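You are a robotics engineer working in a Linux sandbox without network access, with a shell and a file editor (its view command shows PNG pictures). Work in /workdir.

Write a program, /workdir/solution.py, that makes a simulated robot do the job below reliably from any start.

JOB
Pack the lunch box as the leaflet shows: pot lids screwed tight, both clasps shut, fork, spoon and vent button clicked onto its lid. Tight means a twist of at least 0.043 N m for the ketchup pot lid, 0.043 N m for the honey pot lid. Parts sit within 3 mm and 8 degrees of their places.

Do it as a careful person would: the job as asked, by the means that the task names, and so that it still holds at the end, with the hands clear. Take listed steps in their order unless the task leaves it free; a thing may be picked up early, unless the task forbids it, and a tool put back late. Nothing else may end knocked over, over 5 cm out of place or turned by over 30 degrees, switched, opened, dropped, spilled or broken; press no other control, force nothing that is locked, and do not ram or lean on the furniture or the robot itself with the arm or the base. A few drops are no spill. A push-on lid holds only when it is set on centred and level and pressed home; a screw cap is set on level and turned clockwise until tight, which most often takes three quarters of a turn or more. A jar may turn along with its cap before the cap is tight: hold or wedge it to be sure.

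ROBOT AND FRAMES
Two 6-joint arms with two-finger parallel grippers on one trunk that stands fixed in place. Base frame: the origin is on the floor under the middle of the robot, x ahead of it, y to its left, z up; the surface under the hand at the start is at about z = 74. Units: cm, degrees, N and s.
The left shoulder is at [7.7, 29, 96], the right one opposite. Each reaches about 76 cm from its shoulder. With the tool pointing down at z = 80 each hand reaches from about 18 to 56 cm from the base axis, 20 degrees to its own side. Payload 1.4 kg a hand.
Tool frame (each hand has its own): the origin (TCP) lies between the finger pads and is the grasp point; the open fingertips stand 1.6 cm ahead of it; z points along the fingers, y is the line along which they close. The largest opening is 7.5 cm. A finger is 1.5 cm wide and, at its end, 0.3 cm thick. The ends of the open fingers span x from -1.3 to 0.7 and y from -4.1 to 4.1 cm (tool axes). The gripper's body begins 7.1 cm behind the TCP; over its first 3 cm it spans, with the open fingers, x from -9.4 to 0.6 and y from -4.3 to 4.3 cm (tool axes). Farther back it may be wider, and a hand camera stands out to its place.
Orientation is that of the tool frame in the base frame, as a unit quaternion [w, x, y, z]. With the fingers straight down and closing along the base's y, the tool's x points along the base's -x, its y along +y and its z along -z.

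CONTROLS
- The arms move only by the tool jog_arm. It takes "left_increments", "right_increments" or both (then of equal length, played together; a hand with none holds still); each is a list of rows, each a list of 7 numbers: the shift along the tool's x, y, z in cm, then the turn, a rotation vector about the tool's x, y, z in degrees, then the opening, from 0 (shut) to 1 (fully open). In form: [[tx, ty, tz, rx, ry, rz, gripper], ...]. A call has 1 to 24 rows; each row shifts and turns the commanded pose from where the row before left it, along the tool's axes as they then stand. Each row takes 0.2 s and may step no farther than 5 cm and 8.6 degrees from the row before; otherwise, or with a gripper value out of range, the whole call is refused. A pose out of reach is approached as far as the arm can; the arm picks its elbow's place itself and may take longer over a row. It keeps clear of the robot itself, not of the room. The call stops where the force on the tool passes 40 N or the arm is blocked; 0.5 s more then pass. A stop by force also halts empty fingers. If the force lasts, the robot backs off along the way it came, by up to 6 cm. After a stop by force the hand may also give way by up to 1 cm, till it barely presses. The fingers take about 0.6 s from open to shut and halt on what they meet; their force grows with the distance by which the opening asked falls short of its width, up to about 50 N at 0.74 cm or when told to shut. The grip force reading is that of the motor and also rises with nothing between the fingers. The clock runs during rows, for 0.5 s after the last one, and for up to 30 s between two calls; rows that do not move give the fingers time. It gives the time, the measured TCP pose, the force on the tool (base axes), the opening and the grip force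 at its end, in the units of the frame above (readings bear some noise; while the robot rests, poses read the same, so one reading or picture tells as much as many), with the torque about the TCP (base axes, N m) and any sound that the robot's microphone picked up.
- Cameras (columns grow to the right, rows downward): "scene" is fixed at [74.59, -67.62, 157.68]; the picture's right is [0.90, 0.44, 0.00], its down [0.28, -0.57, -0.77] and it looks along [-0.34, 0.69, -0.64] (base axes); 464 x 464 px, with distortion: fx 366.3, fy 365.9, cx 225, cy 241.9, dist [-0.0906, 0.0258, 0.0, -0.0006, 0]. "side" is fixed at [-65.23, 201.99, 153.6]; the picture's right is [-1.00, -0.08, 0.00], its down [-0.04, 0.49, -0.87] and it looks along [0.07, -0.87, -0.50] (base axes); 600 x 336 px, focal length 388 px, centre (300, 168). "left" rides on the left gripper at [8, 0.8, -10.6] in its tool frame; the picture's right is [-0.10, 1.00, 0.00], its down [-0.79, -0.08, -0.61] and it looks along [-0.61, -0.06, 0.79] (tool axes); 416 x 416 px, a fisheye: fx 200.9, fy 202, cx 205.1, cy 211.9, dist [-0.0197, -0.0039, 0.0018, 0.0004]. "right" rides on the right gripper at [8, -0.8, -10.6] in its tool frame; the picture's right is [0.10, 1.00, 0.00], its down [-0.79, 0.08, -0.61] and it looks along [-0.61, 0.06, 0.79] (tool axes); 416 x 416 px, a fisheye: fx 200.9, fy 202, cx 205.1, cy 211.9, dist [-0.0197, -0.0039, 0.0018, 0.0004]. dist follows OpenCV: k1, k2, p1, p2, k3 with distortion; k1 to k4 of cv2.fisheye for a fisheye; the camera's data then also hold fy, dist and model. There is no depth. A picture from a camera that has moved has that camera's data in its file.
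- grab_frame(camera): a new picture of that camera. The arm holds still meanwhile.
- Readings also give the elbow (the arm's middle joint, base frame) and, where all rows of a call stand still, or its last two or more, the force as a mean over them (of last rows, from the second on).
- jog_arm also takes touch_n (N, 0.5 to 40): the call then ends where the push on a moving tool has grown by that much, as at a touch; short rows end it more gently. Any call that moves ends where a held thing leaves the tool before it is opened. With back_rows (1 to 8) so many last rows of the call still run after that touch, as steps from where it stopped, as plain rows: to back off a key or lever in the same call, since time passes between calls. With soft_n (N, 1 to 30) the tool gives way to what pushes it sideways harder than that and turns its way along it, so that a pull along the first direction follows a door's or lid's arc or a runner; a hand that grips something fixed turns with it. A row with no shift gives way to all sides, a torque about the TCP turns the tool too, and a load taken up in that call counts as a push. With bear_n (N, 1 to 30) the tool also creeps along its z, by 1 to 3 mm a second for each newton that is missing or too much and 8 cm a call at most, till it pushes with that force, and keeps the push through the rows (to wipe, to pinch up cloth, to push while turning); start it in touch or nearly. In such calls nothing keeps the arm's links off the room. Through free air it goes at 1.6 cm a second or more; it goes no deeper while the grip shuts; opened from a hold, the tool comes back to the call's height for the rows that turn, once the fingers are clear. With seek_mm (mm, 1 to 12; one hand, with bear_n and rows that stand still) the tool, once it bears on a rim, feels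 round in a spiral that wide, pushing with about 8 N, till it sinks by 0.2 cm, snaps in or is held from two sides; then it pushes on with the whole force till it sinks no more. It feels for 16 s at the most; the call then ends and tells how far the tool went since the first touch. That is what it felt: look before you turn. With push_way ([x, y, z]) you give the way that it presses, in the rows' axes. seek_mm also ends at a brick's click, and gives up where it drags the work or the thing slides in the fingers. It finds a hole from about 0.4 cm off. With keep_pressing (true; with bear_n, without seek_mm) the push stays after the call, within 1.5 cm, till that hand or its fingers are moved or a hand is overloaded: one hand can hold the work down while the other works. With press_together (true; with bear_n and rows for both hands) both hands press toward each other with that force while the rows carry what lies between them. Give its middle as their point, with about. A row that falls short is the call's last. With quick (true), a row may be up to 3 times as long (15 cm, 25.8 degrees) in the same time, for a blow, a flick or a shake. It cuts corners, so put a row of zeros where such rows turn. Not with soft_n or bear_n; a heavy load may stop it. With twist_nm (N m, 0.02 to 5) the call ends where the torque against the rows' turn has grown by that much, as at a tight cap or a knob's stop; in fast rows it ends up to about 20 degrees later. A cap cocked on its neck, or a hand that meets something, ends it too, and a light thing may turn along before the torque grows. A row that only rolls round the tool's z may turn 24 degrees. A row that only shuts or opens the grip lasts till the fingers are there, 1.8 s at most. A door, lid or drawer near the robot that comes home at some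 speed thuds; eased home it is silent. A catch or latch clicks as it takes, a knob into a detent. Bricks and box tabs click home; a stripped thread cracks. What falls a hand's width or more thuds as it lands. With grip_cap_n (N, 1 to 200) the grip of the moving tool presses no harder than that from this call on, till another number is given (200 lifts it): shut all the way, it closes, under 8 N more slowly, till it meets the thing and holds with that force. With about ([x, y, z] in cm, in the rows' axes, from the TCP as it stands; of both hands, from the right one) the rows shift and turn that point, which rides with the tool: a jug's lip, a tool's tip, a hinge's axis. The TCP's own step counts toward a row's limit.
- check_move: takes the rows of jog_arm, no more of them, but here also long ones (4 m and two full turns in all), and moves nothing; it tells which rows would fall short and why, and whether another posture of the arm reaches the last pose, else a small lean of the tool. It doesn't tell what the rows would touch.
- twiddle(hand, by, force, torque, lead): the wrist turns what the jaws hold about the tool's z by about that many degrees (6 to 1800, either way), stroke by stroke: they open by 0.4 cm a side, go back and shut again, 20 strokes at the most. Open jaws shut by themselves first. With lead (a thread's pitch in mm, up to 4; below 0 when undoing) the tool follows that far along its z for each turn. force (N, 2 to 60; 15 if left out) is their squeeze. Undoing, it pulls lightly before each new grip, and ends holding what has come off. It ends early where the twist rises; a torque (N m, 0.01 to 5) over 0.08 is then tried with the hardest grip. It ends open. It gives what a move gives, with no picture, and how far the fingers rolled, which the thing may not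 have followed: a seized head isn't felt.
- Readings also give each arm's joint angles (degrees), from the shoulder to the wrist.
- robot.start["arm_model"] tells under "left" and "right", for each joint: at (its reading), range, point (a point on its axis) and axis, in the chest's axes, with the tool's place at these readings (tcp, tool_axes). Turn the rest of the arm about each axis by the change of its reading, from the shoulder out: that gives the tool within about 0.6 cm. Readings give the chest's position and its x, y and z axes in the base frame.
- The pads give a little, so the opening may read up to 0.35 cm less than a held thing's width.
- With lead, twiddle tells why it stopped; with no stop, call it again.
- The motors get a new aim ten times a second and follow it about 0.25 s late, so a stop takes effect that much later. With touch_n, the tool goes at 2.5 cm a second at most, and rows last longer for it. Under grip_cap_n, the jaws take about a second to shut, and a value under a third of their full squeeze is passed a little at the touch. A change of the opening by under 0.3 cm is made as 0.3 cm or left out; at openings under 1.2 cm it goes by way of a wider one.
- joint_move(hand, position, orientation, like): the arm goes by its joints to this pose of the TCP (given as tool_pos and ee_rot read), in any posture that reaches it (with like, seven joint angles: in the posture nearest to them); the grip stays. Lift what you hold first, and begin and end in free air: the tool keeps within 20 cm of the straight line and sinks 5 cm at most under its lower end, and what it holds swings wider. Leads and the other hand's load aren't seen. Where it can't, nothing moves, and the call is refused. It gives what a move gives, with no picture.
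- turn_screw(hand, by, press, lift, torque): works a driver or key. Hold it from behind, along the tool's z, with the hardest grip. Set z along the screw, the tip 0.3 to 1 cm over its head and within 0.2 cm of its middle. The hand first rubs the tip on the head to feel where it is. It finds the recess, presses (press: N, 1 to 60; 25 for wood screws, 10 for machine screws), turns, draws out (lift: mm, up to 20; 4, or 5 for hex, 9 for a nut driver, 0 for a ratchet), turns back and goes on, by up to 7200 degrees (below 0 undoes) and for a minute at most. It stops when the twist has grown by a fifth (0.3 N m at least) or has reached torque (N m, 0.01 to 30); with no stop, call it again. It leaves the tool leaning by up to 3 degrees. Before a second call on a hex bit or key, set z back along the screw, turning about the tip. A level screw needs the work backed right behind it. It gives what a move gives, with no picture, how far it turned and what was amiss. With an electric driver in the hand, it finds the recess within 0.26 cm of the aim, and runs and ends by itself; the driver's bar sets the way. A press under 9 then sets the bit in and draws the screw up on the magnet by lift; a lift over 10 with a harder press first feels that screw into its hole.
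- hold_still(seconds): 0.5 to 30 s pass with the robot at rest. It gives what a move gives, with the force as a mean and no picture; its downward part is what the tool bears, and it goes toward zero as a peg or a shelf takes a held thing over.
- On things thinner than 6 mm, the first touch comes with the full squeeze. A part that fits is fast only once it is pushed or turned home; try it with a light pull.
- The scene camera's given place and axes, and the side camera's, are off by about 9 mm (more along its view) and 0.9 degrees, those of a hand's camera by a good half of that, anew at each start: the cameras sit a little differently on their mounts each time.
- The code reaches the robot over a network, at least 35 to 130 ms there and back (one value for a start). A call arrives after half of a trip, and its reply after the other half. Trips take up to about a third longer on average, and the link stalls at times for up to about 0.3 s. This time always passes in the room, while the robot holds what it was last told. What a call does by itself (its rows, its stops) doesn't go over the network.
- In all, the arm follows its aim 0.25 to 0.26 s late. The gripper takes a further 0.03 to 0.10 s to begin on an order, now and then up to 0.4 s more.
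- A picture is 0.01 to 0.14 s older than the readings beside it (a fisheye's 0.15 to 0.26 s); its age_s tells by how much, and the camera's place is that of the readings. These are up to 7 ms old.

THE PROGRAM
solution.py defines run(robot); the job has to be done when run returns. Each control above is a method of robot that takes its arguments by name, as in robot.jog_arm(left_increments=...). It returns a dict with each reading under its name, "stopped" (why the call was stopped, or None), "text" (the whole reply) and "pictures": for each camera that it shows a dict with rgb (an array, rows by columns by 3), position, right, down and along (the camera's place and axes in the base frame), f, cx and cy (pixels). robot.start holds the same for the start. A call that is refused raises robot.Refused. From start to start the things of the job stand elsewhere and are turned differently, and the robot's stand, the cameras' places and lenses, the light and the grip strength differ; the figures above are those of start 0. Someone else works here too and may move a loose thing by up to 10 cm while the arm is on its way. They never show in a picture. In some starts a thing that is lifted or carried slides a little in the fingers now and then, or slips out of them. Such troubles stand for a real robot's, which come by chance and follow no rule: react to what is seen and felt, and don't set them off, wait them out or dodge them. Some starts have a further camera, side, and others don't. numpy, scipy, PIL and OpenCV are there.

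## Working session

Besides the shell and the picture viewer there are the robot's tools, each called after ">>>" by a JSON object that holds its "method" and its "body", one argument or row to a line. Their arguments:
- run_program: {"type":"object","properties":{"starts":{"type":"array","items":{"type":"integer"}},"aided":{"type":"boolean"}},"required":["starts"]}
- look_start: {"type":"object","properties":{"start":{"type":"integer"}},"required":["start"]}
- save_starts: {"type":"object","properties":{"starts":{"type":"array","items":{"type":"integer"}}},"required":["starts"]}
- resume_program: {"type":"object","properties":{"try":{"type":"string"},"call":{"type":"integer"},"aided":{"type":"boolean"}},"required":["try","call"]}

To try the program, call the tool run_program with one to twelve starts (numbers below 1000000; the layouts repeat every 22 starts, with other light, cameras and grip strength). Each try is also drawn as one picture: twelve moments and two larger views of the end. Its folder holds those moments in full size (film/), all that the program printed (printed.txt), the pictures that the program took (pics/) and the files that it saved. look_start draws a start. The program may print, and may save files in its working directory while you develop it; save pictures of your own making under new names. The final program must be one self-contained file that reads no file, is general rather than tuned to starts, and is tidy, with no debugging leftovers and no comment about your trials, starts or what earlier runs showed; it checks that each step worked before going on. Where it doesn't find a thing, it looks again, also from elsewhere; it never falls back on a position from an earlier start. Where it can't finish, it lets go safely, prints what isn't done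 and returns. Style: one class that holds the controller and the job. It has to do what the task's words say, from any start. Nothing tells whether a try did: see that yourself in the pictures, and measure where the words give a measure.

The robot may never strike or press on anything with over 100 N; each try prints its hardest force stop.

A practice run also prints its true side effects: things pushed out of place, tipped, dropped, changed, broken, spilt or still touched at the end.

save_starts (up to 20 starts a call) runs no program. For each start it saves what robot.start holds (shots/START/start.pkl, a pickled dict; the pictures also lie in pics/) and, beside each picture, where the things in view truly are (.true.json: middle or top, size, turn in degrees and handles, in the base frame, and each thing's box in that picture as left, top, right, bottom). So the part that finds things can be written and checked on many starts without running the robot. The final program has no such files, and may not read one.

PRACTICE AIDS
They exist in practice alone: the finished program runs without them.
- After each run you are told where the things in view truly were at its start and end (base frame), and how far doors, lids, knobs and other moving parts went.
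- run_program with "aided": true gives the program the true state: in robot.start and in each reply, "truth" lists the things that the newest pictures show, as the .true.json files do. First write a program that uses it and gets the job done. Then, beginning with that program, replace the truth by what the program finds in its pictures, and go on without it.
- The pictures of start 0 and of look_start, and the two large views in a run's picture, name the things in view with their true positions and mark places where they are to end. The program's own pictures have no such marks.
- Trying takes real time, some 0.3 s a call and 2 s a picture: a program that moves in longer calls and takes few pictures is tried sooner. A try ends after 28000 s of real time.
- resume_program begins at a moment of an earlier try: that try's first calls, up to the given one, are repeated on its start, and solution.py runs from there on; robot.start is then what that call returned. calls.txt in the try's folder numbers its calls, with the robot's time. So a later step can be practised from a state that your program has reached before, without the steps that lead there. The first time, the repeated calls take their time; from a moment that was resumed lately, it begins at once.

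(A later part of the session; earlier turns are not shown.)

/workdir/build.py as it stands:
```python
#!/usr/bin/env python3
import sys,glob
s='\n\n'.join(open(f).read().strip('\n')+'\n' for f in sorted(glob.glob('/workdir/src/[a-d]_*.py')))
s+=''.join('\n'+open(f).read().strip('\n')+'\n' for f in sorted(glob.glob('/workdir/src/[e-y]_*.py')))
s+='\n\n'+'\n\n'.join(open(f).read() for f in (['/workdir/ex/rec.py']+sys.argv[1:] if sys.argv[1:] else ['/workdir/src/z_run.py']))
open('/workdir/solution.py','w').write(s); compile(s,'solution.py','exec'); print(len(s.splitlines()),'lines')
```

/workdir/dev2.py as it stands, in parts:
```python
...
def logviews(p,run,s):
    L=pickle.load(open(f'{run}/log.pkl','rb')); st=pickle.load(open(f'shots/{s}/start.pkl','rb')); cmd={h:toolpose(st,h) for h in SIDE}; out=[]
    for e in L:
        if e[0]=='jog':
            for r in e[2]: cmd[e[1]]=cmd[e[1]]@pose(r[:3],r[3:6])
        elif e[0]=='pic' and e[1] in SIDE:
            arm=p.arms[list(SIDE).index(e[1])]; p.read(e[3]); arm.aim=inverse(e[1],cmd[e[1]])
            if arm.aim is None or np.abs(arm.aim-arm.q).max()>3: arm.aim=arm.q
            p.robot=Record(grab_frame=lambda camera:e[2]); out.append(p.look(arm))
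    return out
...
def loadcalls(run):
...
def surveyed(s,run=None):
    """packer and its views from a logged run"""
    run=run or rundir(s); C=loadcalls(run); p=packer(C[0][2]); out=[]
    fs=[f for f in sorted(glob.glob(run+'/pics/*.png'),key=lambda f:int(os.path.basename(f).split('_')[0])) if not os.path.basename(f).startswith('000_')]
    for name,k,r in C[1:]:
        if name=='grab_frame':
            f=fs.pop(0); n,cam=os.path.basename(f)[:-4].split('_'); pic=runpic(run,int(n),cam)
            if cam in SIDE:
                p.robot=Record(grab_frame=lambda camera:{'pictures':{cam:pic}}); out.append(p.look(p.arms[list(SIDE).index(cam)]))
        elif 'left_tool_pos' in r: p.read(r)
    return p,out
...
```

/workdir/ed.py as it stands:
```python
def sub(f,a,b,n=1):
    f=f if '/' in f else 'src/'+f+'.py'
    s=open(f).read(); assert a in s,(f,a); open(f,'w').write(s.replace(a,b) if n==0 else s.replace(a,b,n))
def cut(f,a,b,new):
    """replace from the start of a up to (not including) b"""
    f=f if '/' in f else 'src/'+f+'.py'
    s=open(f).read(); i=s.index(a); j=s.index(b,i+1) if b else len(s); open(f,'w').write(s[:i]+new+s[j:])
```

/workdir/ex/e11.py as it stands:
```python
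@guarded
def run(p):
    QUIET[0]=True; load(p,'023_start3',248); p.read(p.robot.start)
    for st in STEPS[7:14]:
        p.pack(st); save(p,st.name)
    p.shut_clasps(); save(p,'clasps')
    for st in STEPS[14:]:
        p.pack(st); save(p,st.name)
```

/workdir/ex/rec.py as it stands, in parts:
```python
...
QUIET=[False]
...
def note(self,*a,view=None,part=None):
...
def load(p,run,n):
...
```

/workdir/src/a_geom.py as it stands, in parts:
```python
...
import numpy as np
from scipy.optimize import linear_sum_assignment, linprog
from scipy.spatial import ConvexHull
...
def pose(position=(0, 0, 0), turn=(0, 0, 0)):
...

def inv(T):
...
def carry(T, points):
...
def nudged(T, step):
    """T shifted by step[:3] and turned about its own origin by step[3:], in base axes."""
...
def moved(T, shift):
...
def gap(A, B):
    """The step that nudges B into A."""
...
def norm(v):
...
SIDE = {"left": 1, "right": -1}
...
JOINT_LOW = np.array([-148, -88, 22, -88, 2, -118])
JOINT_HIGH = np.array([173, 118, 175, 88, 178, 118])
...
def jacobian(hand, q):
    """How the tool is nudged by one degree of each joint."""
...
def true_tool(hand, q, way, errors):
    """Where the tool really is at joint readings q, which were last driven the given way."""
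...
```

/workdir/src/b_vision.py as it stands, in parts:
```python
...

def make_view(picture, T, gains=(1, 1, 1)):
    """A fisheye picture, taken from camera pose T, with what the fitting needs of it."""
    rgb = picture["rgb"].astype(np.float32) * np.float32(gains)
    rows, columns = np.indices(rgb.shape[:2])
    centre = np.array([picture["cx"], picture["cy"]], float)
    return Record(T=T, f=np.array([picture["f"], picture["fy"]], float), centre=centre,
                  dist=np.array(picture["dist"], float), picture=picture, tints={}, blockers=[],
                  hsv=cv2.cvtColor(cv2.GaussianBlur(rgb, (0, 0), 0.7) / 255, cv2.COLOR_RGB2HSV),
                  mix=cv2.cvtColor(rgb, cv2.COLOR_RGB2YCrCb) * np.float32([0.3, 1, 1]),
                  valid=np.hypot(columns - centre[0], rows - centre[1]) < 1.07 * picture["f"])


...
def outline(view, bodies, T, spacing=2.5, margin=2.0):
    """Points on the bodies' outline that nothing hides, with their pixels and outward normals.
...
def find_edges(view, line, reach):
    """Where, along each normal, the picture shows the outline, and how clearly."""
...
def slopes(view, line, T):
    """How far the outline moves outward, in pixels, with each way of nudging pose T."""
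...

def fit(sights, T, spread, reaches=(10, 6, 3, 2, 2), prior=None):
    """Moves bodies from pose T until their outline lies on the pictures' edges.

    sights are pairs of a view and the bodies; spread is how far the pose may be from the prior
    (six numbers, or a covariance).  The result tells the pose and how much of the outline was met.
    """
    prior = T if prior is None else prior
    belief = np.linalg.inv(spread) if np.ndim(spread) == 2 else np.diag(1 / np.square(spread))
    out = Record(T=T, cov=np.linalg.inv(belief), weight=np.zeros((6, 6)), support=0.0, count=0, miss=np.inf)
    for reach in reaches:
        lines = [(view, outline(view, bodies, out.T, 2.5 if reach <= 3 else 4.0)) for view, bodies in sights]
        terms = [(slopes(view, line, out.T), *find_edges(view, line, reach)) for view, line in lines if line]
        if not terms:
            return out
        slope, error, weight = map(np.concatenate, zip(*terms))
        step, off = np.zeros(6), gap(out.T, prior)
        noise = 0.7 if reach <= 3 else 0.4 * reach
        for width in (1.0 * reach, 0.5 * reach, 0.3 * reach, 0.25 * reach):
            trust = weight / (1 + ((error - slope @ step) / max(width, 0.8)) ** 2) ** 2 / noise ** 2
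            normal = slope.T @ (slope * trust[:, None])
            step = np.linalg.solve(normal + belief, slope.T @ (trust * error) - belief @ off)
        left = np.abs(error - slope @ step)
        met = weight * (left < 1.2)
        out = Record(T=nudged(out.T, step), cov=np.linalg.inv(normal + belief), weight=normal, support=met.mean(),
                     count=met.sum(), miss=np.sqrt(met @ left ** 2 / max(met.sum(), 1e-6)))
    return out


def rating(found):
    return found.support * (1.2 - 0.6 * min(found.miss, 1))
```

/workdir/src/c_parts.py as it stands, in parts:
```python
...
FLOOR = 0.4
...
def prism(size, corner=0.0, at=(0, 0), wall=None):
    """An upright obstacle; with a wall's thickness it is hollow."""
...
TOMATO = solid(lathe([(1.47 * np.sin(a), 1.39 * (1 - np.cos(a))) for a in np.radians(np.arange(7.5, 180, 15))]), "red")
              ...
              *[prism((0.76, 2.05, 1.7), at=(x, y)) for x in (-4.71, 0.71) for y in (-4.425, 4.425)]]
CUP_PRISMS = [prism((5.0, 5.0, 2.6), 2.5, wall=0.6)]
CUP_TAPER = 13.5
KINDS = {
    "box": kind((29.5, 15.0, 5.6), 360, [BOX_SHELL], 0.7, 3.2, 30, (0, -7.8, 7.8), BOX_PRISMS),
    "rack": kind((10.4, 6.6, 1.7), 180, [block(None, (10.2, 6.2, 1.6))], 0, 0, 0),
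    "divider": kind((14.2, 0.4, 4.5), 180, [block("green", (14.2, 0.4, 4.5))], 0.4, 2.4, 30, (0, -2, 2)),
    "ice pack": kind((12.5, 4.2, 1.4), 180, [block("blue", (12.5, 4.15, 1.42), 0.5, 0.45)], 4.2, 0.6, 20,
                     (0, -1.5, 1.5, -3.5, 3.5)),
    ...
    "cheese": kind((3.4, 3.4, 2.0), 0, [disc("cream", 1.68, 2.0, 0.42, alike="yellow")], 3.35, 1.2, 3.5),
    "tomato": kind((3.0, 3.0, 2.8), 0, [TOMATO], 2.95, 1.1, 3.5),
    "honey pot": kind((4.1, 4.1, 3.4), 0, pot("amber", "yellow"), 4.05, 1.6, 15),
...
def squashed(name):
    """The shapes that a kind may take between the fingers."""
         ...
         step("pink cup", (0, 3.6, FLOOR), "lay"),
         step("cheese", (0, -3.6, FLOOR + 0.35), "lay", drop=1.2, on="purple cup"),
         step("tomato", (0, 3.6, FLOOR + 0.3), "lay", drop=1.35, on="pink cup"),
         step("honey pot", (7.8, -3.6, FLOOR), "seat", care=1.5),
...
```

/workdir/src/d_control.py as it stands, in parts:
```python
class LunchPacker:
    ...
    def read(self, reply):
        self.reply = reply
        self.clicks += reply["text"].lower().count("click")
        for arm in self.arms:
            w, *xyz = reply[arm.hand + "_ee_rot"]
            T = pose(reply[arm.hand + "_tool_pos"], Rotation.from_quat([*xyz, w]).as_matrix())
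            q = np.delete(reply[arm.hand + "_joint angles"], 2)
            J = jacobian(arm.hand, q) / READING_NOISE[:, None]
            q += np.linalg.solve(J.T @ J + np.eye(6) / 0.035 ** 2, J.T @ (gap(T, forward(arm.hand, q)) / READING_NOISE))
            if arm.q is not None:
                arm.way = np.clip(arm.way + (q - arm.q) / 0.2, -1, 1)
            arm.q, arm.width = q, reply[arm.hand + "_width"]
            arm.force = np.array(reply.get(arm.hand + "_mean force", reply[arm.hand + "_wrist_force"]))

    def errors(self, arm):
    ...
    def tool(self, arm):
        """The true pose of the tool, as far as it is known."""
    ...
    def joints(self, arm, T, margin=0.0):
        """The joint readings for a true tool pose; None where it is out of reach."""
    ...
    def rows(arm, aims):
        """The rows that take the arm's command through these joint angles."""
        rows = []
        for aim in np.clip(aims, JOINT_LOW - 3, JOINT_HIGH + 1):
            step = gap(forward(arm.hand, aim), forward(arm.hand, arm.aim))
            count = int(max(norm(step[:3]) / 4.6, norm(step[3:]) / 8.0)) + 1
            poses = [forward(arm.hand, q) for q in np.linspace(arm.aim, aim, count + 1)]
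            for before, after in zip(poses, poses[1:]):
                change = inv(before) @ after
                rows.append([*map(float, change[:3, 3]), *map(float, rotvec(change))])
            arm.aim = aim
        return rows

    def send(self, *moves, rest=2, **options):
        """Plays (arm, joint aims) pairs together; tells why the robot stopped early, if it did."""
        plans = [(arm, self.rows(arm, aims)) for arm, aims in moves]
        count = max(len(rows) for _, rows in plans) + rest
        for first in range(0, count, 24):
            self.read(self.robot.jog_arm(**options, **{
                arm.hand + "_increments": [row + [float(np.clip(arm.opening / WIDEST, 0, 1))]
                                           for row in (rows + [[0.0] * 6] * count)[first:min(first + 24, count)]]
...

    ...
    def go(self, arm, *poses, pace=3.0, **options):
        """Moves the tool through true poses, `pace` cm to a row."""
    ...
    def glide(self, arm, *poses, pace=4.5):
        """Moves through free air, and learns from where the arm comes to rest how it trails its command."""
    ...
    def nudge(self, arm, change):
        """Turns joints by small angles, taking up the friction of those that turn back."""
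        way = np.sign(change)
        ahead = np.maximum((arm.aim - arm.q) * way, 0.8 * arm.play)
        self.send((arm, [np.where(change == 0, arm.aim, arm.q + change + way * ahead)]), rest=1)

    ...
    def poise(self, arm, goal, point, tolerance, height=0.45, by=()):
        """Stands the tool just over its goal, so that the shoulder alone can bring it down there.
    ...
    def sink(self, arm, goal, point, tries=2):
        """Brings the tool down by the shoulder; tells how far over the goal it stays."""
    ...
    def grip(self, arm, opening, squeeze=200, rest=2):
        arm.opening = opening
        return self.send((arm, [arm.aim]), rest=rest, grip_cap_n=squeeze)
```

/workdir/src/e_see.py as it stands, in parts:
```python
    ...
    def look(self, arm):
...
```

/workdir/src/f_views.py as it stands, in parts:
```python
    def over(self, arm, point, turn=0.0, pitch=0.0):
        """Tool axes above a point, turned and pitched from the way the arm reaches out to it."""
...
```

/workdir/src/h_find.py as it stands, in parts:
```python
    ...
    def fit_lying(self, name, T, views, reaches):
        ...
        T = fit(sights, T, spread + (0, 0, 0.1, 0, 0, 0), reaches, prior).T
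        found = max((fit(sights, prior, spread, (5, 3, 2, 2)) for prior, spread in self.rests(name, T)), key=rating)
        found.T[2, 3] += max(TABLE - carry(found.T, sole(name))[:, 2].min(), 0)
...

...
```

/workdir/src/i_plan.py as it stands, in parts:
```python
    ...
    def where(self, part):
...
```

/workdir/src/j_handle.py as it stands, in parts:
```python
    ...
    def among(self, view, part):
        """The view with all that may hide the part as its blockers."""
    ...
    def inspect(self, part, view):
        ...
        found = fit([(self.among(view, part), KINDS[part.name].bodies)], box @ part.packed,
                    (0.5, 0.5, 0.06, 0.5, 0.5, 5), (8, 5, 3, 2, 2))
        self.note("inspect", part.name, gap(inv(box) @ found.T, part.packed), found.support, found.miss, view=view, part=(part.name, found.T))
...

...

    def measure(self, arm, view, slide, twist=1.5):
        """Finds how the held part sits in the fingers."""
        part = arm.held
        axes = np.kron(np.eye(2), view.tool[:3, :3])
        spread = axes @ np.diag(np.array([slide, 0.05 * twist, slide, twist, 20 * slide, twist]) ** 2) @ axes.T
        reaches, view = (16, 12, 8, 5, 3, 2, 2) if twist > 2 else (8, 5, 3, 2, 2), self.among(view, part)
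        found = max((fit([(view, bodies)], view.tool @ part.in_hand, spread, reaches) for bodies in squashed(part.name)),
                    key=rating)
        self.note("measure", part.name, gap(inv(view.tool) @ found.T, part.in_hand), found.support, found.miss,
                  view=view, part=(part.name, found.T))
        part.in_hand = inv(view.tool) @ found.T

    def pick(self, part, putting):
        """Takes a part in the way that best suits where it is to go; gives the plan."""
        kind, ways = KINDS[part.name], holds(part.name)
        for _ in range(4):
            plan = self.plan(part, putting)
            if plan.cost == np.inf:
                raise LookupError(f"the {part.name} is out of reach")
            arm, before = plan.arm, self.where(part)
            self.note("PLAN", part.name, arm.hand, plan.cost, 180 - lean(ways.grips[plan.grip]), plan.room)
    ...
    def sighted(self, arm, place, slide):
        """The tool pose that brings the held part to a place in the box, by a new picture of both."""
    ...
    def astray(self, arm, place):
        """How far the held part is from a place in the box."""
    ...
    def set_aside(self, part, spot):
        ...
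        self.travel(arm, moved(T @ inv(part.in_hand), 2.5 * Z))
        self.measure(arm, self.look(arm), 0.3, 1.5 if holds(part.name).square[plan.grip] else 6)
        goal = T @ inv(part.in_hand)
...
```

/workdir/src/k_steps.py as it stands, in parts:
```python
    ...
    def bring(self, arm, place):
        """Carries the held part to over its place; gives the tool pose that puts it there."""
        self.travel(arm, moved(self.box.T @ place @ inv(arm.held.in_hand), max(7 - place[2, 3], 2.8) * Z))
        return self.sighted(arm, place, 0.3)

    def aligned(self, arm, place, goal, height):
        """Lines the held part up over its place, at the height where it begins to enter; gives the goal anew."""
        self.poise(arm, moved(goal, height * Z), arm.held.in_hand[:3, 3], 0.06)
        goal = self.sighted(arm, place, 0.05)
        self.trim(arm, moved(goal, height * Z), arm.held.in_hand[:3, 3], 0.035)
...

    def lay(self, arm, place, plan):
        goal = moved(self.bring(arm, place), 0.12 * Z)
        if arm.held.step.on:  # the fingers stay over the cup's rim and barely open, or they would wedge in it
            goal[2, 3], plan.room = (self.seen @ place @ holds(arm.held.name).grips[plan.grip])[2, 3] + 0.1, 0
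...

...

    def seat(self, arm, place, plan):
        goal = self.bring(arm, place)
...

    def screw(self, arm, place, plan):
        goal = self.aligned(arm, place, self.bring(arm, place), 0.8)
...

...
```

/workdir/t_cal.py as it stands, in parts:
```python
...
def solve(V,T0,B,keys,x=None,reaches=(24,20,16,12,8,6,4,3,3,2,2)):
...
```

```bash
cd /workdir && python3 - <<'E'
from dev2 import *
for run in ('023_start3','029_start3','026_start3'):
    C=loadcalls('runs/'+run); prev=None; pk=None
    for name,k,r in C[1:]:
        if name=='grab_frame':
            continue
        for h in SIDE:
            if h+'_increments' in k and prev is not None:
                rows=np.array(k[h+'_increments'])
                if np.abs(rows[:,:6]).max()<1e-6:
                    pr=np.array(pk.get(h+'_increments',[[0]*7]))
                    print(run[:3],h[0],'dq',np.delete(np.subtract(r[h+'_joint angles'],prev[h+'_joint angles']),2),'dp',np.subtract(r[h+'_tool_pos'],prev[h+'_tool_pos']),'w %.1f>%.1f'%(prev[h+'_width'],r[h+'_width']),'prev rows',len(pr),pr[:,:3].sum(0),'dt %.1f'%(r['clock']-prev['clock']))
        prev,pk=r,k
E
```

```text
023 r dq [0. 0. 0. 0. 0. 0.] dp [ 0.    0.01 -0.02] w 6.1>4.3 prev rows 2 [0.38 0.22 0.53] dt 2.4
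023 r dq [-0.2 -0.2  0.  -0.7  0.2 -0.1] dp [0.35 0.2  0.29] w 4.3>5.4 prev rows 2 [0.12 0.12 0.15] dt 2.4
023 l dq [-0.1  0.3  0.   0.1  0.   0. ] dp [-0.15  0.06 -0.15] w 6.0>4.2 prev rows 2 [ 0.26 -0.21  0.39] dt 2.7
023 l dq [0. 0. 0. 0. 0. 0.] dp [0. 0. 0.] w 4.2>4.2 prev rows 24 [-12.01 -18.62  -2.38] dt 0.8
023 l dq [ 0.   0.  -0.1 -0.4 -0.4  0. ] dp [ 0.15 -0.27  0.08] w 4.2>4.7 prev rows 2 [0.12 0.23 0.52] dt 1.3
023 r dq [ 0.   0.  -0.1  0.   0.2 -0.1] dp [ 0.   -0.05  0.  ] w 5.4>3.0 prev rows 2 [0.17 0.05 0.27] dt 2.8
023 r dq [-0.2 -0.1 -0.1  0.3  0.4  0. ] dp [ 0.12 -0.29  0.07] w 3.0>4.6 prev rows 2 [-0.12  0.11 -0.82] dt 1.4
023 r dq [0.  0.2 0.1 0.  0.1 0. ] dp [-0.1  -0.02 -0.12] w 5.3>3.0 prev rows 2 [0.11 0.02 0.25] dt 2.8
023 r dq [0. 0. 0. 0. 0. 0.] dp [0.01 0.02 0.  ] w 3.0>3.0 prev rows 24 [-8.88 46.9   1.72] dt 1.0
023 r dq [ 0.1 -0.1  0.   0.   0.1  0. ] dp [-0.02  0.05  0.04] w 3.0>4.8 prev rows 2 [ 0.03 -0.02  0.14] dt 2.0
023 r dq [-0.1  0.2  0.2  0.  -0.5 -0.2] dp [-0.11  0.15 -0.05] w 2.3>0.7 prev rows 2 [ 0.23 -0.03  0.26] dt 2.4
023 r dq [0.  0.1 0.  0.  0.  0. ] dp [ 0.    0.   -0.01] w 0.5>0.5 prev rows 24 [-20.06  14.47   0.49] dt 0.8
023 r dq [ 0.   0.4  0.1 -0.1  0.   0. ] dp [-0.05 -0.13 -0.27] w 0.6>1.4 prev rows 2 [0.11 0.04 0.37] dt 1.4
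023 r dq [-0.1  0.   0.   0.   0.2  0. ] dp [ 0.05 -0.04  0.02] w 2.2>0.6 prev rows 2 [0.25 0.05 0.28] dt 2.5
023 r dq [0.  0.  0.  0.1 0.  0. ] dp [ 0.01 -0.01  0.04] w 0.6>1.3 prev rows 2 [-0.01  0.23  0.28] dt 1.8
023 r dq [ 0.   0.   0.   0.   0.  -0.1] dp [ 0.   -0.02  0.  ] w 5.3>5.3 prev rows 24 [-3.42 18.41 -0.53] dt 1.0
023 r dq [-0.1  0.4 -0.1  0.1 -0.1  0. ] dp [-0.03 -0.17 -0.2 ] w 5.3>3.2 prev rows 2 [0.12 0.01 0.28] dt 3.0
023 r dq [ 0.   0.   0.6 -0.4  0.   0. ] dp [-0.19  0.03 -0.13] w 3.2>4.6 prev rows 2 [0.22 0.01 1.  ] dt 1.4
023 r dq [-0.1  0.   0.1  0.   0.   0. ] dp [-0.02 -0.05 -0.02] w 5.2>3.2 prev rows 2 [ 0.28 -0.    0.27] dt 2.9
023 r dq [ 0.  -0.1  0.1  0.   0.1  0. ] dp [ 0.05 -0.03  0.05] w 3.2>3.4 prev rows 2 [0.14 0.01 0.18] dt 1.7
029 r dq [-0.2  0.1  0.1  0.  -0.1  0. ] dp [ 0.   -0.08 -0.11] w 5.2>3.1 prev rows 2 [ 0.12 -0.09  0.21] dt 3.0
029 r dq [0.  0.3 0.  0.1 0.  0. ] dp [-0.1  -0.07 -0.18] w 3.1>3.6 prev rows 2 [-0.    0.06  0.  ] dt 1.2
029 r dq [0.  0.3 0.  0.1 0.1 0. ] dp [-0.14  0.04 -0.15] w 4.8>2.8 prev rows 2 [ 0.25 -0.01  0.3 ] dt 3.0
029 r dq [ 0.1  0.4 -0.1  0.1  0.   0. ] dp [-0.15 -0.07 -0.3 ] w 2.8>3.1 prev rows 2 [ 0.1  -0.01  0.15] dt 1.3
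029 r dq [-0.1  0.1  0.2 -0.2  0.  -0.3] dp [ 0.1  -0.12 -0.09] w 5.8>4.0 prev rows 2 [0.2  0.02 0.47] dt 2.7
029 r dq [ 0.   0.  -0.1  0.2 -0.5  0.1] dp [-0.02  0.15  0.06] w 4.0>4.9 prev rows 5 [-0.94  0.09 -0.57] dt 1.3
029 r dq [ 0.   0.   0.  -0.1 -0.1  0. ] dp [0.05 0.03 0.  ] w 5.9>4.0 prev rows 2 [0.26 0.   0.21] dt 3.0
029 r dq [-0.1  0.1  0.1  0.   0.1  0. ] dp [ 0.01 -0.03 -0.03] w 4.0>4.9 prev rows 5 [ 0.53  0.1  -2.06] dt 1.9
029 r dq [ 0.   0.1 -0.1  0.   0.1 -0.2] dp [ 0.08 -0.01 -0.04] w 6.2>4.2 prev rows 2 [0.45 0.03 0.51] dt 2.6
026 r dq [0.  0.  0.  0.1 0.  0. ] dp [-0.01 -0.02  0.  ] w 5.2>5.2 prev rows 24 [-3.39 18.45 -0.81] dt 1.0
026 r dq [ 0.   0.   0.   0.  -0.1 -0.1] dp [ 0.01 -0.01 -0.01] w 5.2>3.1 prev rows 2 [ 0.   -0.19  0.21] dt 2.9
026 r dq [0.  0.4 0.  0.  0.  0. ] dp [-0.15  0.03 -0.28] w 3.1>4.6 prev rows 2 [0.04 0.   0.25] dt 1.4
026 r dq [0.  0.  0.1 0.  0.  0. ] dp [-0.01  0.    0.  ] w 5.2>3.2 prev rows 2 [-0.44  0.   -0.75] dt 3.0
026 r dq [ 0.  -0.1  0.  -0.2  0.   0. ] dp [ 0.03  0.02 -0.02] w 3.2>4.0 prev rows 2 [ 0.04  0.27 -0.01] dt 6.0
```

```bash
cd /workdir && cat > ex/e12.py <<'E'
@guarded
def run(p):
    QUIET[0]=True; load(p,'023_start3',248); p.read(p.robot.start)
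    arm=p.arms[1]; rng=np.random.default_rng(0)
    for k in range(14):
        pt=np.array([rng.uniform(32,46),rng.uniform(-30,-8),86.]); goal=pose(pt,p.over(arm,pt,0,7))
        p.glide(arm,moved(goal,4*Z))
        q=p.joints(arm,goal); q[1]+=.45/jacobian(arm.hand,q)[2,1]
        p.go(arm,true_tool(arm.hand,q,0,p.errors(arm)),pace=1.3,rest=1)
        out=[(arm.aim-arm.q)[1]]
        if k%2:
            for i in range(2): p.send((arm,[arm.aim]),rest=0); out.append((arm.aim-arm.q)[1])
        q0=arm.q.copy(); t0=p.reply['clock']; p.nudge(arm,np.array([0,.6,0,0,0,0])); res=[(arm.q-q0)[1]]; ts=[p.reply['clock']-t0]
        for i in range(5): p.send((arm,[arm.aim]),rest=0); res.append((arm.q-q0)[1]); ts.append(p.reply['clock']-t0)
        p.note('lead',np.array(out),'moved',np.array(res),'aim',(arm.aim-q0)[1],'others',arm.q-q0,'t',np.array(ts[:3]))
E
./build.py ex/e12.py
```

```text
1899 lines
```

>>> {"method": "resume_program", "body": {
  "try": "023_start3",
  "call": 248
}}

```text
start 3: the program ran to its end; ended at 558 s after 127 calls; force stops 0; side effects: none; picture: runs/030_start3/film.png
truly, at the start (base frame, cm): lunch box middle [48.5, -9.0, 77.6], turned -90.0 degrees; divider middle [49.0, -29.3, 77.5], turned -90.0 degrees; divider middle [49.0, -33.7, 77.5], turned -90.0 degrees; ice pack middle [55.9, -47.4, 75.2], turned 128.0 degrees; egg bread finger middle [35.4, -47.2, 75.3], turned -95.0 degrees; egg bread finger middle [34.4, -40.9, 75.6], turned -95.0 degrees; pink snack cup middle [24.9, -16.5, 76.1], turned -144.0 degrees; purple snack cup middle [29.3, -31.8, 76.1], turned -139.0 degrees; cherry tomato middle [36.7, -27.5, 76.2], turned -90.0 degrees; round cheese middle [22.5, -2.5, 75.5], turned -86.0 degrees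; ketchup pot middle [26.6, -24.2, 76.5], turned 91.0 degrees; honey pot middle [25.7, 8.2, 76.5], turned 161.0 degrees; lunch box lid middle [45.6, 29.4, 76.1], turned -76.0 degrees; ketchup pot lid middle [54.2, 11.2, 75.4], turned -70.0 degrees; honey pot lid middle [24.4, 19.1, 75.4], turned -51.0 degrees; lunch fork middle [36.3, -1.0, 75.3], turned -90.0 degrees
truly, at the end (base frame, cm): lunch box middle [40.1, -7.0, 77.6], turned -68.0 degrees; divider middle [41.6, -10.5, 77.4], turned -68.0 degrees; divider middle [38.6, -3.3, 77.4], turned -68.0 degrees; ice pack middle [37.0, 0.1, 75.9], turned -67.0 degrees; egg bread finger middle [37.0, 0.3, 79.0], turned -69.0 degrees; egg bread finger middle [36.8, 0.0, 77.4], turned -65.0 degrees; pink snack cup middle [43.3, -5.5, 76.5], turned -59.0 degrees; purple snack cup middle [37.1, -8.3, 76.5], turned -43.0 degrees; cherry tomato middle [36.7, -27.5, 76.2], turned -90.0 degrees; round cheese middle [22.4, -2.5, 75.4], turned -86.0 degrees; ketchup pot middle [26.6, -24.2, 76.5], turned 91.0 degrees; honey pot middle [25.7, 8.2, 76.5], turned 161.0 degrees; lunch box lid middle [45.6, 29.4, 76.1], turned -76.0 degrees; ketchup pot lid middle [54.2, 11.2, 75.4], turned -70.0 degrees; honey pot lid middle [24.4, 19.1, 75.4], turned -51.0 degrees; lunch fork middle [30.2, -12.9, 75.3], turned -60.0 degrees
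```

```bash
cd /workdir && cat runs/030_start3/log.txt | cut -c1-170
```

```text
#257 lead [0.44] moved [0.74 .75 .75 .75 .75 .75] aim 1.15 others [-.23 .75 .45 -.39 -.19 .00] t [1.00 1.70 2.50]
#267 lead [0.52 .52 .51] moved [0.16 .15 .16 .16 .16 .16] aim 1.18 others [0.08 .16 .70 -.75 .01 .09] t [1.00 1.70 2.50]
#275 lead [0.74] moved [0.61 .65 .65 .66 .66 .67] aim 1.34 others [0.04 .67 .58 -.36 -.33 -.01] t [1.00 1.70 2.50]
#285 lead [0.83 .83 .85] moved [0.74 .80 .81 .81 .81 .81] aim 1.45 others [0.19 .81 .22 -.26 .15 -.02] t [1.00 1.80 2.50]
#293 lead [0.82] moved [0.51 .52 .55 .55 .56 .56] aim 1.42 others [0.01 .56 .53 -.47 .04 .01] t [1.00 1.70 2.50]
#303 lead [0.76 .76 .75] moved [0.33 .37 .37 .37 .38 .39] aim 1.35 others [0.18 .39 .51 -.58 -.00 .51] t [1.00 1.80 2.50]
#311 lead [0.21] moved [0.52 .51 .51 .51 .52 .52] aim 1.12 others [0.04 .52 .84 -.92 .01 .01] t [1.00 1.80 2.50]
#321 lead [0.34 .26 .26] moved [0.35 .35 .33 .36 .37 .37] aim 1.17 others [-.06 .37 .38 -.13 -.19 .03] t [0.90 1.70 2.40]
#329 lead [0.77] moved [0.65 .66 .66 .66 .66 .66] aim 1.37 others [0.02 .66 .29 -.20 .18 .06] t [0.90 1.70 2.50]
#339 lead [0.69 .71 .69] moved [0.39 .40 .39 .42 .42 .43] aim 1.29 others [-.14 .43 .55 -.38 -.01 .04] t [1.00 1.80 2.50]
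#347 lead [0.37] moved [0.70 .70 .69 .69 .69 .70] aim 1.19 others [0.10 .70 .60 -.51 -.15 -.06] t [1.00 1.70 2.50]
#357 lead [0.77 .73 .73] moved [0.40 .40 .41 .38 .39 .39] aim 1.33 others [0.07 .39 .47 -.34 .08 -.03] t [1.00 1.80 2.60]
#365 lead [0.66] moved [0.37 .37 .37 .38 .38 .38] aim 1.26 others [-.05 .38 .11 -.04 -.06 -.03] t [1.00 1.70 2.50]
#375 lead [0.95 .95 .91] moved [0.03 .12 .12 .16 .17 .15] aim 1.51 others [0.01 .15 .45 -.33 .08 .02] t [0.90 1.70 2.40]
wall 72 cpu 1
```

```bash
cd /workdir && cat > ex/e12.py <<'E'
@guarded
def run(p):
    QUIET[0]=True; load(p,'023_start3',248); p.read(p.robot.start)
    arm=p.arms[1]; rng=np.random.default_rng(0)
    for k in range(18):
        if k%3==0: pt=np.array([rng.uniform(32,46),rng.uniform(-30,-8),86.]); goal=pose(pt,p.over(arm,pt,0,7))
        arm.opening=4; p.glide(arm,moved(goal,4*Z))
        q=p.joints(arm,goal); q[1]+=.45/jacobian(arm.hand,q)[2,1]
        p.go(arm,true_tool(arm.hand,q,0,p.errors(arm)),pace=1.3,rest=1)
        lead=arm.aim-arm.q; q0=arm.q.copy()
        if k%3==1: p.send((arm,[np.where(np.arange(6)==1,arm.aim,arm.q)]),rest=0)
        if k%3==2: p.grip(arm,5)
        q1=arm.q.copy(); p.nudge(arm,np.array([0,.6,0,0,0,0])); q2=arm.q.copy()
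        if k%3==1: arm_aim=arm.q.copy(); arm.opening=3; p.send((arm,[arm_aim]),rest=2,grip_cap_n=200)
        else: p.grip(arm,3)
        p.note('ABC'[k%3],'lead',lead,'pre',q1-q0,'nudge',q2-q1,'grip',arm.q-q2)
E
./build.py ex/e12.py
```

```text
1900 lines
```

>>> {"method": "resume_program", "body": {
  "try": "023_start3",
  "call": 248
}}

```text
start 3: the program ran to its end; ended at 541 s after 85 calls; force stops 0; side effects: none; picture: runs/031_start3/film.png
truly, at the start (base frame, cm): lunch box middle [48.5, -9.0, 77.6], turned -90.0 degrees; divider middle [49.0, -29.3, 77.5], turned -90.0 degrees; divider middle [49.0, -33.7, 77.5], turned -90.0 degrees; ice pack middle [55.9, -47.4, 75.2], turned 128.0 degrees; egg bread finger middle [35.4, -47.2, 75.3], turned -95.0 degrees; egg bread finger middle [34.4, -40.9, 75.6], turned -95.0 degrees; pink snack cup middle [24.9, -16.5, 76.1], turned -144.0 degrees; purple snack cup middle [29.3, -31.8, 76.1], turned -139.0 degrees; cherry tomato middle [36.7, -27.5, 76.2], turned -90.0 degrees; round cheese middle [22.5, -2.5, 75.5], turned -86.0 degrees; ketchup pot middle [26.6, -24.2, 76.5], turned 91.0 degrees; honey pot middle [25.7, 8.2, 76.5], turned 161.0 degrees; lunch box lid middle [45.6, 29.4, 76.1], turned -76.0 degrees; ketchup pot lid middle [54.2, 11.2, 75.4], turned -70.0 degrees; honey pot lid middle [24.4, 19.1, 75.4], turned -51.0 degrees; lunch fork middle [36.3, -1.0, 75.3], turned -90.0 degrees
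truly, at the end (base frame, cm): lunch box middle [40.1, -7.0, 77.6], turned -68.0 degrees; divider middle [41.6, -10.5, 77.4], turned -68.0 degrees; divider middle [38.6, -3.3, 77.4], turned -68.0 degrees; egg bread finger middle [37.0, 0.3, 79.0], turned -69.0 degrees; egg bread finger middle [36.8, 0.0, 77.4], turned -65.0 degrees; pink snack cup middle [43.3, -5.5, 76.5], turned -59.0 degrees; purple snack cup middle [37.1, -8.3, 76.5], turned -43.0 degrees; cherry tomato middle [36.7, -27.5, 76.2], turned -90.0 degrees; round cheese middle [22.4, -2.5, 75.4], turned -86.0 degrees; ketchup pot middle [26.6, -24.2, 76.5], turned 91.0 degrees; honey pot middle [25.7, 8.2, 76.5], turned 161.0 degrees; lunch box lid middle [45.6, 29.4, 76.1], turned -76.0 degrees; ketchup pot lid middle [54.2, 11.2, 75.4], turned -70.0 degrees; honey pot lid middle [24.4, 19.1, 75.4], turned -51.0 degrees; lunch fork middle [30.2, -12.9, 75.3], turned -60.0 degrees; lunch spoon middle [48.0, -40.9, 75.3], turned -150.0 degrees
```

```bash
cd /workdir && cat runs/031_start3/log.txt | cut -c5-190 | sed 's/\[0\./[./g'
```

```text
 A lead [-.24 .32 .57 -.08 .51 .17] pre [.00 .00 .00 .00 .00 .00] nudge [.01 .57 .14 -.01 .14 .00] grip [-.01 -.00 .01 .00 -.06 -.00]
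 B lead [-.21 .50 .83 -.71 .27 -.41] pre [.09 .01 .11 -.07 -.10 -.01] nudge [-.04 .39 .10 -.11 .00 -.02] grip [.05 -.03 -.01 -.02 .01 .02]
 C lead [-.04 .48 .60 -.22 -.01 .24] pre [-.02 -.02 .38 -.39 .01 .10] nudge [.01 .38 -.03 -.01 -.00 -.05] grip [.04 .34 -.03 .14 -.00 .02]
 A lead [-.09 .23 .65 -.30 -.20 .22] pre [.00 .00 .00 .00 .00 .00] nudge [.00 .71 .43 -.30 .01 .16] grip [.04 .00 -.00 .00 -.00 -.03]
 B lead [.07 .60 .15 -.04 .36 .07] pre [.02 -.10 .07 -.05 -.10 .07] nudge [-.02 .64 .01 -.05 .01 -.01] grip [.12 -.01 .03 -.04 .10 .00]
 C lead [-.22 .52 .24 -.05 .34 -.34] pre [.00 .00 .01 -.00 -.00 .00] nudge [-.01 .48 .08 .00 -.05 -.00] grip [-.02 .09 -.00 .01 .05 .04]
 A lead [-.16 .81 .44 -.50 -.23 -.29] pre [.00 .00 .00 .00 .00 .00] nudge [-.03 .59 .78 -.84 .01 -.01] grip [.04 -.00 .02 -.05 .06 .01]
 B lead [-.21 .14 1.51 -1.07 -.18 -.31] pre [.13 .02 .03 .10 .04 .01] nudge [-.06 .66 -.05 -.02 .03 .02] grip [.05 .03 -.19 .11 .02 -.03]
 C lead [.11 .97 .26 .14 .49 .00] pre [.06 -.05 .71 -.37 .10 -.03] nudge [.03 1.31 -.20 .30 .11 .01] grip [.02 .14 -.17 .01 -.01 .01]
 A lead [-.00 .66 .51 -.39 .26 -.14] pre [.00 .00 .00 .00 .00 .00] nudge [.01 .79 .12 -.19 .05 .00] grip [-.03 .01 -.00 -.01 -.05 -.02]
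 B lead [.28 .61 .39 -.46 -.26 .21] pre [-.08 .06 .01 .20 -.00 -.04] nudge [-.06 .26 .04 -.08 -.03 -.08] grip [-.09 .05 -.09 .22 .02 .02]
 C lead [.09 .71 .59 -.47 -.24 -.33] pre [.02 -.03 .59 -.59 -.05 -.04] nudge [.01 .38 .01 .00 .04 -.00] grip [.01 .29 -.08 .19 -.03 .01]
 A lead [-.04 .67 -.01 .26 .35 .37] pre [.00 .00 .00 .00 .00 .00] nudge [.01 .43 .32 -.13 .01 .07] grip [-.06 -.00 .00 .00 -.02 .03]
 B lead [.25 .65 1.15 -.91 .28 .31] pre [-.12 .22 -.03 .27 -.02 -.06] nudge [.16 .54 -.03 -.07 -.01 .08] grip [-.02 -.06 .03 .00 -.04 -.01]
 C lead [.05 .38 .75 -.40 .04 .21] pre [-.04 .03 .23 -.21 -.01 .31] nudge [.01 .49 .37 -.30 .04 -.05] grip [.01 .00 .03 -.06 -.00 .00]
 A lead [-.10 .60 .49 -.33 -.06 -.33] pre [.00 .00 .00 .00 .00 .00] nudge [-.00 .55 .45 -.31 .00 -.00] grip [.01 .01 .13 -.27 -.00 .01]
 B lead [.13 .53 .62 -.38 .57 -.14] pre [-.04 -.01 -.00 .01 -.09 .09] nudge [-.15 .51 -.01 -.07 -.04 -.02] grip [.02 -.06 .02 -.03 .10 .01]
 C lead [.03 .45 .76 -.50 .40 .26] pre [.06 -.01 .18 -.20 .02 .08] nudge [-.02 .72 .22 -.21 .00 .15] grip [.05 -.00 .00 .00 -.01 -.02]
 60 cpu 1
```

```bash
cd /workdir
python3 - <<'E'
from ed import *
sub('d_control','''        """Turns joints by small angles, taking up the friction of those that turn back."""''','''        """Turns joints by small angles, taking up their friction; the others are eased so that they stay put."""''')
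sub('d_control','np.where(change == 0, arm.aim, arm.q + change + way * ahead)','arm.q + change + way * ahead')
sub('d_control','''self.send((arm, [arm.aim]), rest=rest, grip_cap_n=squeeze)''','''self.send((arm, [arm.q]), rest=rest, grip_cap_n=squeeze)''')
cut('b_vision','def fit(','def rating','''def fit(sights, T, spread, reaches=(10, 6, 3, 2, 2), prior=None, bloom=0.01):
    """Moves bodies from pose T until their outline lies on the pictures' edges.

    sights are pairs of a view and the bodies; spread is how far the pose may be from the prior
    (six numbers, or a covariance), and bloom how many pixels too large or small the whole may look.
    The result tells the pose and how much of the outline was met.
    """
    prior = T if prior is None else prior
    belief = np.linalg.inv(spread) if np.ndim(spread) == 2 else np.diag(1 / np.square(spread))
    out = Record(T=T, cov=np.linalg.inv(belief), support=0.0, count=0, miss=np.inf)
    belief = block_diag(belief, 1 / bloom ** 2)
    for reach in reaches:
        lines = [(view, outline(view, bodies, out.T, 2.5 if reach <= 3 else 4.0)) for view, bodies in sights]
        terms = [(slopes(view, line, out.T), *find_edges(view, line, reach)) for view, line in lines if line]
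        if not terms:
            return out
        slope, error, weight = map(np.concatenate, zip(*terms))
        slope, step, off = np.c_[slope, np.ones(len(slope))], np.zeros(7), np.r_[gap(out.T, prior), 0]
        noise = 0.7 if reach <= 3 else 0.4 * reach
        for width in (1.0 * reach, 0.5 * reach, 0.3 * reach, 0.25 * reach):
            trust = weight / (1 + ((error - slope @ step) / max(width, 0.8)) ** 2) ** 2 / noise ** 2
            normal = slope.T @ (slope * trust[:, None]) + belief
            step = np.linalg.solve(normal, slope.T @ (trust * error) - belief @ off)
        left = np.abs(error - slope @ step)
        met = weight * (left < 1.2)
        out = Record(T=nudged(out.T, step[:6]), cov=np.linalg.inv(normal)[:6, :6], support=met.mean(),
                     count=met.sum(), miss=np.sqrt(met @ left ** 2 / max(met.sum(), 1e-6)))
    return out


''')
sub('a_geom','from scipy.optimize','from scipy.linalg import block_diag\nfrom scipy.optimize')
sub('b_vision','''def make_view(''','''BLOOM = 0.4


def make_view(''')
sub('b_vision','''}


BLOOM = 0.4
''','''}
BLOOM = 0.4
''')
sub('h_find','fit(sights, prior, spread, (5, 3, 2, 2))','fit(sights, prior, spread, (5, 3, 2, 2), bloom=BLOOM)')
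sub('j_handle','(0.5, 0.5, 0.06, 0.5, 0.5, 5), (8, 5, 3, 2, 2))','(0.5, 0.5, 0.06, 0.5, 0.5, 5), (8, 5, 3, 2, 2), bloom=BLOOM)')
cut('j_handle','    def measure(','    def pick(','''    def measure(self, arm, view, slide, twist=1.5):
        """Finds how the held part sits in the fingers: about as it did, or else where it has slid to."""
        part, view = arm.held, self.among(view, arm.held)
        axes, before = np.kron(np.eye(2), view.tool[:3, :3]), view.tool @ arm.held.in_hand
        sway = slide * (40 if KINDS[part.name].period else 8)
        spread = axes @ np.diag(np.square([slide, 0.05 * twist, slide, twist, sway, twist])) @ axes.T

        def best(spread, reaches):
            return max((fit([(view, bodies)], before, spread, reaches, bloom=BLOOM) for bodies in squashed(part.name)),
                       key=rating)
        found = best(spread, (16, 12, 8, 5, 3, 2, 2) if twist > 2 else (8, 5, 3, 2, 2))
        if norm(gap(found.T, before)[:3]) > 0.2 + slide or found.support < 0.45:
            slid = best(spread + np.diag(np.square([0.1, 0.1, 0.6, 3, 3, 1])), (16, 12, 8, 5, 3, 2, 2))
            self.note("slid?", gap(inv(view.tool) @ slid.T, part.in_hand), rating(slid), rating(found))
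            found = slid if rating(slid) > rating(found) - 0.03 else found
        self.note("measure", part.name, gap(inv(view.tool) @ found.T, part.in_hand), found.support, found.miss,
                  view=view, part=(part.name, found.T))
        part.in_hand = inv(view.tool) @ found.T

''')
sub('j_handle','self.measure(arm, self.look(arm), 0.3, 1.5 if','self.measure(arm, self.look(arm), 0.15, 1.5 if')
sub('k_steps','self.sighted(arm, place, 0.3)','self.sighted(arm, place, 0.12)',0)
sub('k_steps','self.sighted(arm, place, 0.05)','self.sighted(arm, place, 0.03)',0)
sub('c_parts','prism((5.0, 5.0, 2.6), 2.5, wall=0.6)','prism((5.2, 5.2, 2.6), 2.6, wall=0.42)')
sub('c_parts','''(0, -3.6, FLOOR + 0.35), "lay", drop=1.2''','''(0, -3.6, FLOOR + 0.4), "lay", drop=0.9''')
sub('c_parts','''(0, 3.6, FLOOR + 0.3), "lay", drop=1.35''','''(0, 3.6, FLOOR + 0.4), "lay", drop=0.3''')
sub('c_parts','''[TOMATO], 2.95, 1.1, 3.5)''','''[TOMATO], 2.9, 1.2, 3.5)''')
sub('k_steps',"the fingers stay over the cup's rim and barely open, or they would wedge in it","the fingers go no deeper than planned and barely open, or they would wedge in the cup")
cut('k_steps','    def seat(','    def screw(','''    def seek(self, arm, goal, point):
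        """Brings a point of the tool down to its goal; if it stays on a rim, feels round for the way in."""
        if self.sink(arm, moved(goal, -0.1 * Z), point, 3) > 0.42:
            self.note("SEEK", gap(self.tool(arm), goal))
            self.send((arm, [arm.q]), rest=0)
            self.send((arm, []), bear_n=8, seek_mm=4, push_way=list(map(float, -self.tool(arm)[2, :3])))
            self.note("SOUGHT", gap(self.tool(arm), goal), self.reply["text"][-300:])
            arm.aim, arm.moves = arm.q.copy(), 0
        return (carry(self.tool(arm), point) - carry(goal, point))[2] < 0.35

    def seat(self, arm, place, plan):
        goal = self.bring(arm, place)
        self.go(arm, moved(goal, 5.5 * Z), pace=1.3, rest=0)
        goal, foot = self.aligned(arm, place, goal, 0.55), arm.held.in_hand[:3, 3]
        self.seek(arm, goal, foot)
        self.note("sunk", self.astray(arm, place))

''')
sub('k_steps','''        self.poise(arm, moved(goal, height * Z), arm.held.in_hand[:3, 3], 0.06)
''','''        self.poise(arm, moved(goal, height * Z), arm.held.in_hand[:3, 3], 0.06, 0.55)
''')
sub('d_control','''np.clip(aims, JOINT_LOW - 3, JOINT_HIGH + 1)''','''np.clip(np.reshape(aims, (-1, 6)), JOINT_LOW - 3, JOINT_HIGH + 1)''')
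E
./build.py ex/e11.py; grep -n "\.weight" src/*.py
```

```text
1911 lines
```

>>> {"method": "resume_program", "body": {
  "try": "023_start3",
  "call": 248,
  "aided": true
}}

```text
start 3: the program ran to its end; ended at 794 s after 208 calls; force stops 0; side effects: none; picture: runs/032_start3/film.png
truly, at the start (base frame, cm): lunch box middle [48.5, -9.0, 77.6], turned -90.0 degrees; divider middle [49.0, -29.3, 77.5], turned -90.0 degrees; divider middle [49.0, -33.7, 77.5], turned -90.0 degrees; ice pack middle [55.9, -47.4, 75.2], turned 128.0 degrees; egg bread finger middle [35.4, -47.2, 75.3], turned -95.0 degrees; egg bread finger middle [34.4, -40.9, 75.6], turned -95.0 degrees; pink snack cup middle [24.9, -16.5, 76.1], turned -144.0 degrees; purple snack cup middle [29.3, -31.8, 76.1], turned -139.0 degrees; cherry tomato middle [36.7, -27.5, 76.2], turned -90.0 degrees; round cheese middle [22.5, -2.5, 75.5], turned -86.0 degrees; ketchup pot middle [26.6, -24.2, 76.5], turned 91.0 degrees; honey pot middle [25.7, 8.2, 76.5], turned 161.0 degrees; lunch box lid middle [45.6, 29.4, 76.1], turned -76.0 degrees; ketchup pot lid middle [54.2, 11.2, 75.4], turned -70.0 degrees; honey pot lid middle [24.4, 19.1, 75.4], turned -51.0 degrees; lunch fork middle [36.3, -1.0, 75.3], turned -90.0 degrees
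truly, at the end (base frame, cm): lunch box middle [40.1, -6.9, 77.6], turned -68.0 degrees; divider middle [41.6, -10.5, 77.4], turned -68.0 degrees; divider middle [38.6, -3.2, 77.4], turned -68.0 degrees; ketchup pot middle [46.3, -12.8, 76.9], turned -70.0 degrees; honey pot middle [39.7, -15.5, 76.9], turned -92.0 degrees; lunch box lid middle [40.1, -6.9, 81.4], turned -68.0 degrees; ketchup pot lid middle [46.3, -12.8, 78.3], turned 74.0 degrees; honey pot lid middle [39.7, -15.5, 78.3], turned 49.0 degrees; lunch fork middle [30.2, -12.9, 75.3], turned -60.0 degrees; lunch spoon middle [48.0, -40.9, 75.3], turned -150.0 degrees; vent button middle [35.4, 12.7, 75.5], turned 21.0 degrees; right lunch box clasp middle [45.4, -19.7, 78.5], turned to 100.0 degrees (shut 0.0, open 100.0); left lunch box clasp middle [34.8, 5.9, 78.5], turned to 100.0 degrees (shut 0.0, open 100.0); divider stand middle [49.0, -30.9, 75.7], turned -90.0 degrees; lunch box board middle [40.5, -9.0, 74.4], turned -90.0 degrees; lunch box leaflet middle [74.3, -1.2, 87.3], turned -96.0 degrees
truly, parts that move: right lunch box clasp turns from 0 (shut) to 100 (open) degrees: 100 at the start, 100 to 100 on the way, 100 at the end; left lunch box clasp turns from 0 (shut) to 100 (open) degrees: 100 at the start, 100 to 100 on the way, 100 at the end
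EXC LookupError('the box is not where it was')
```

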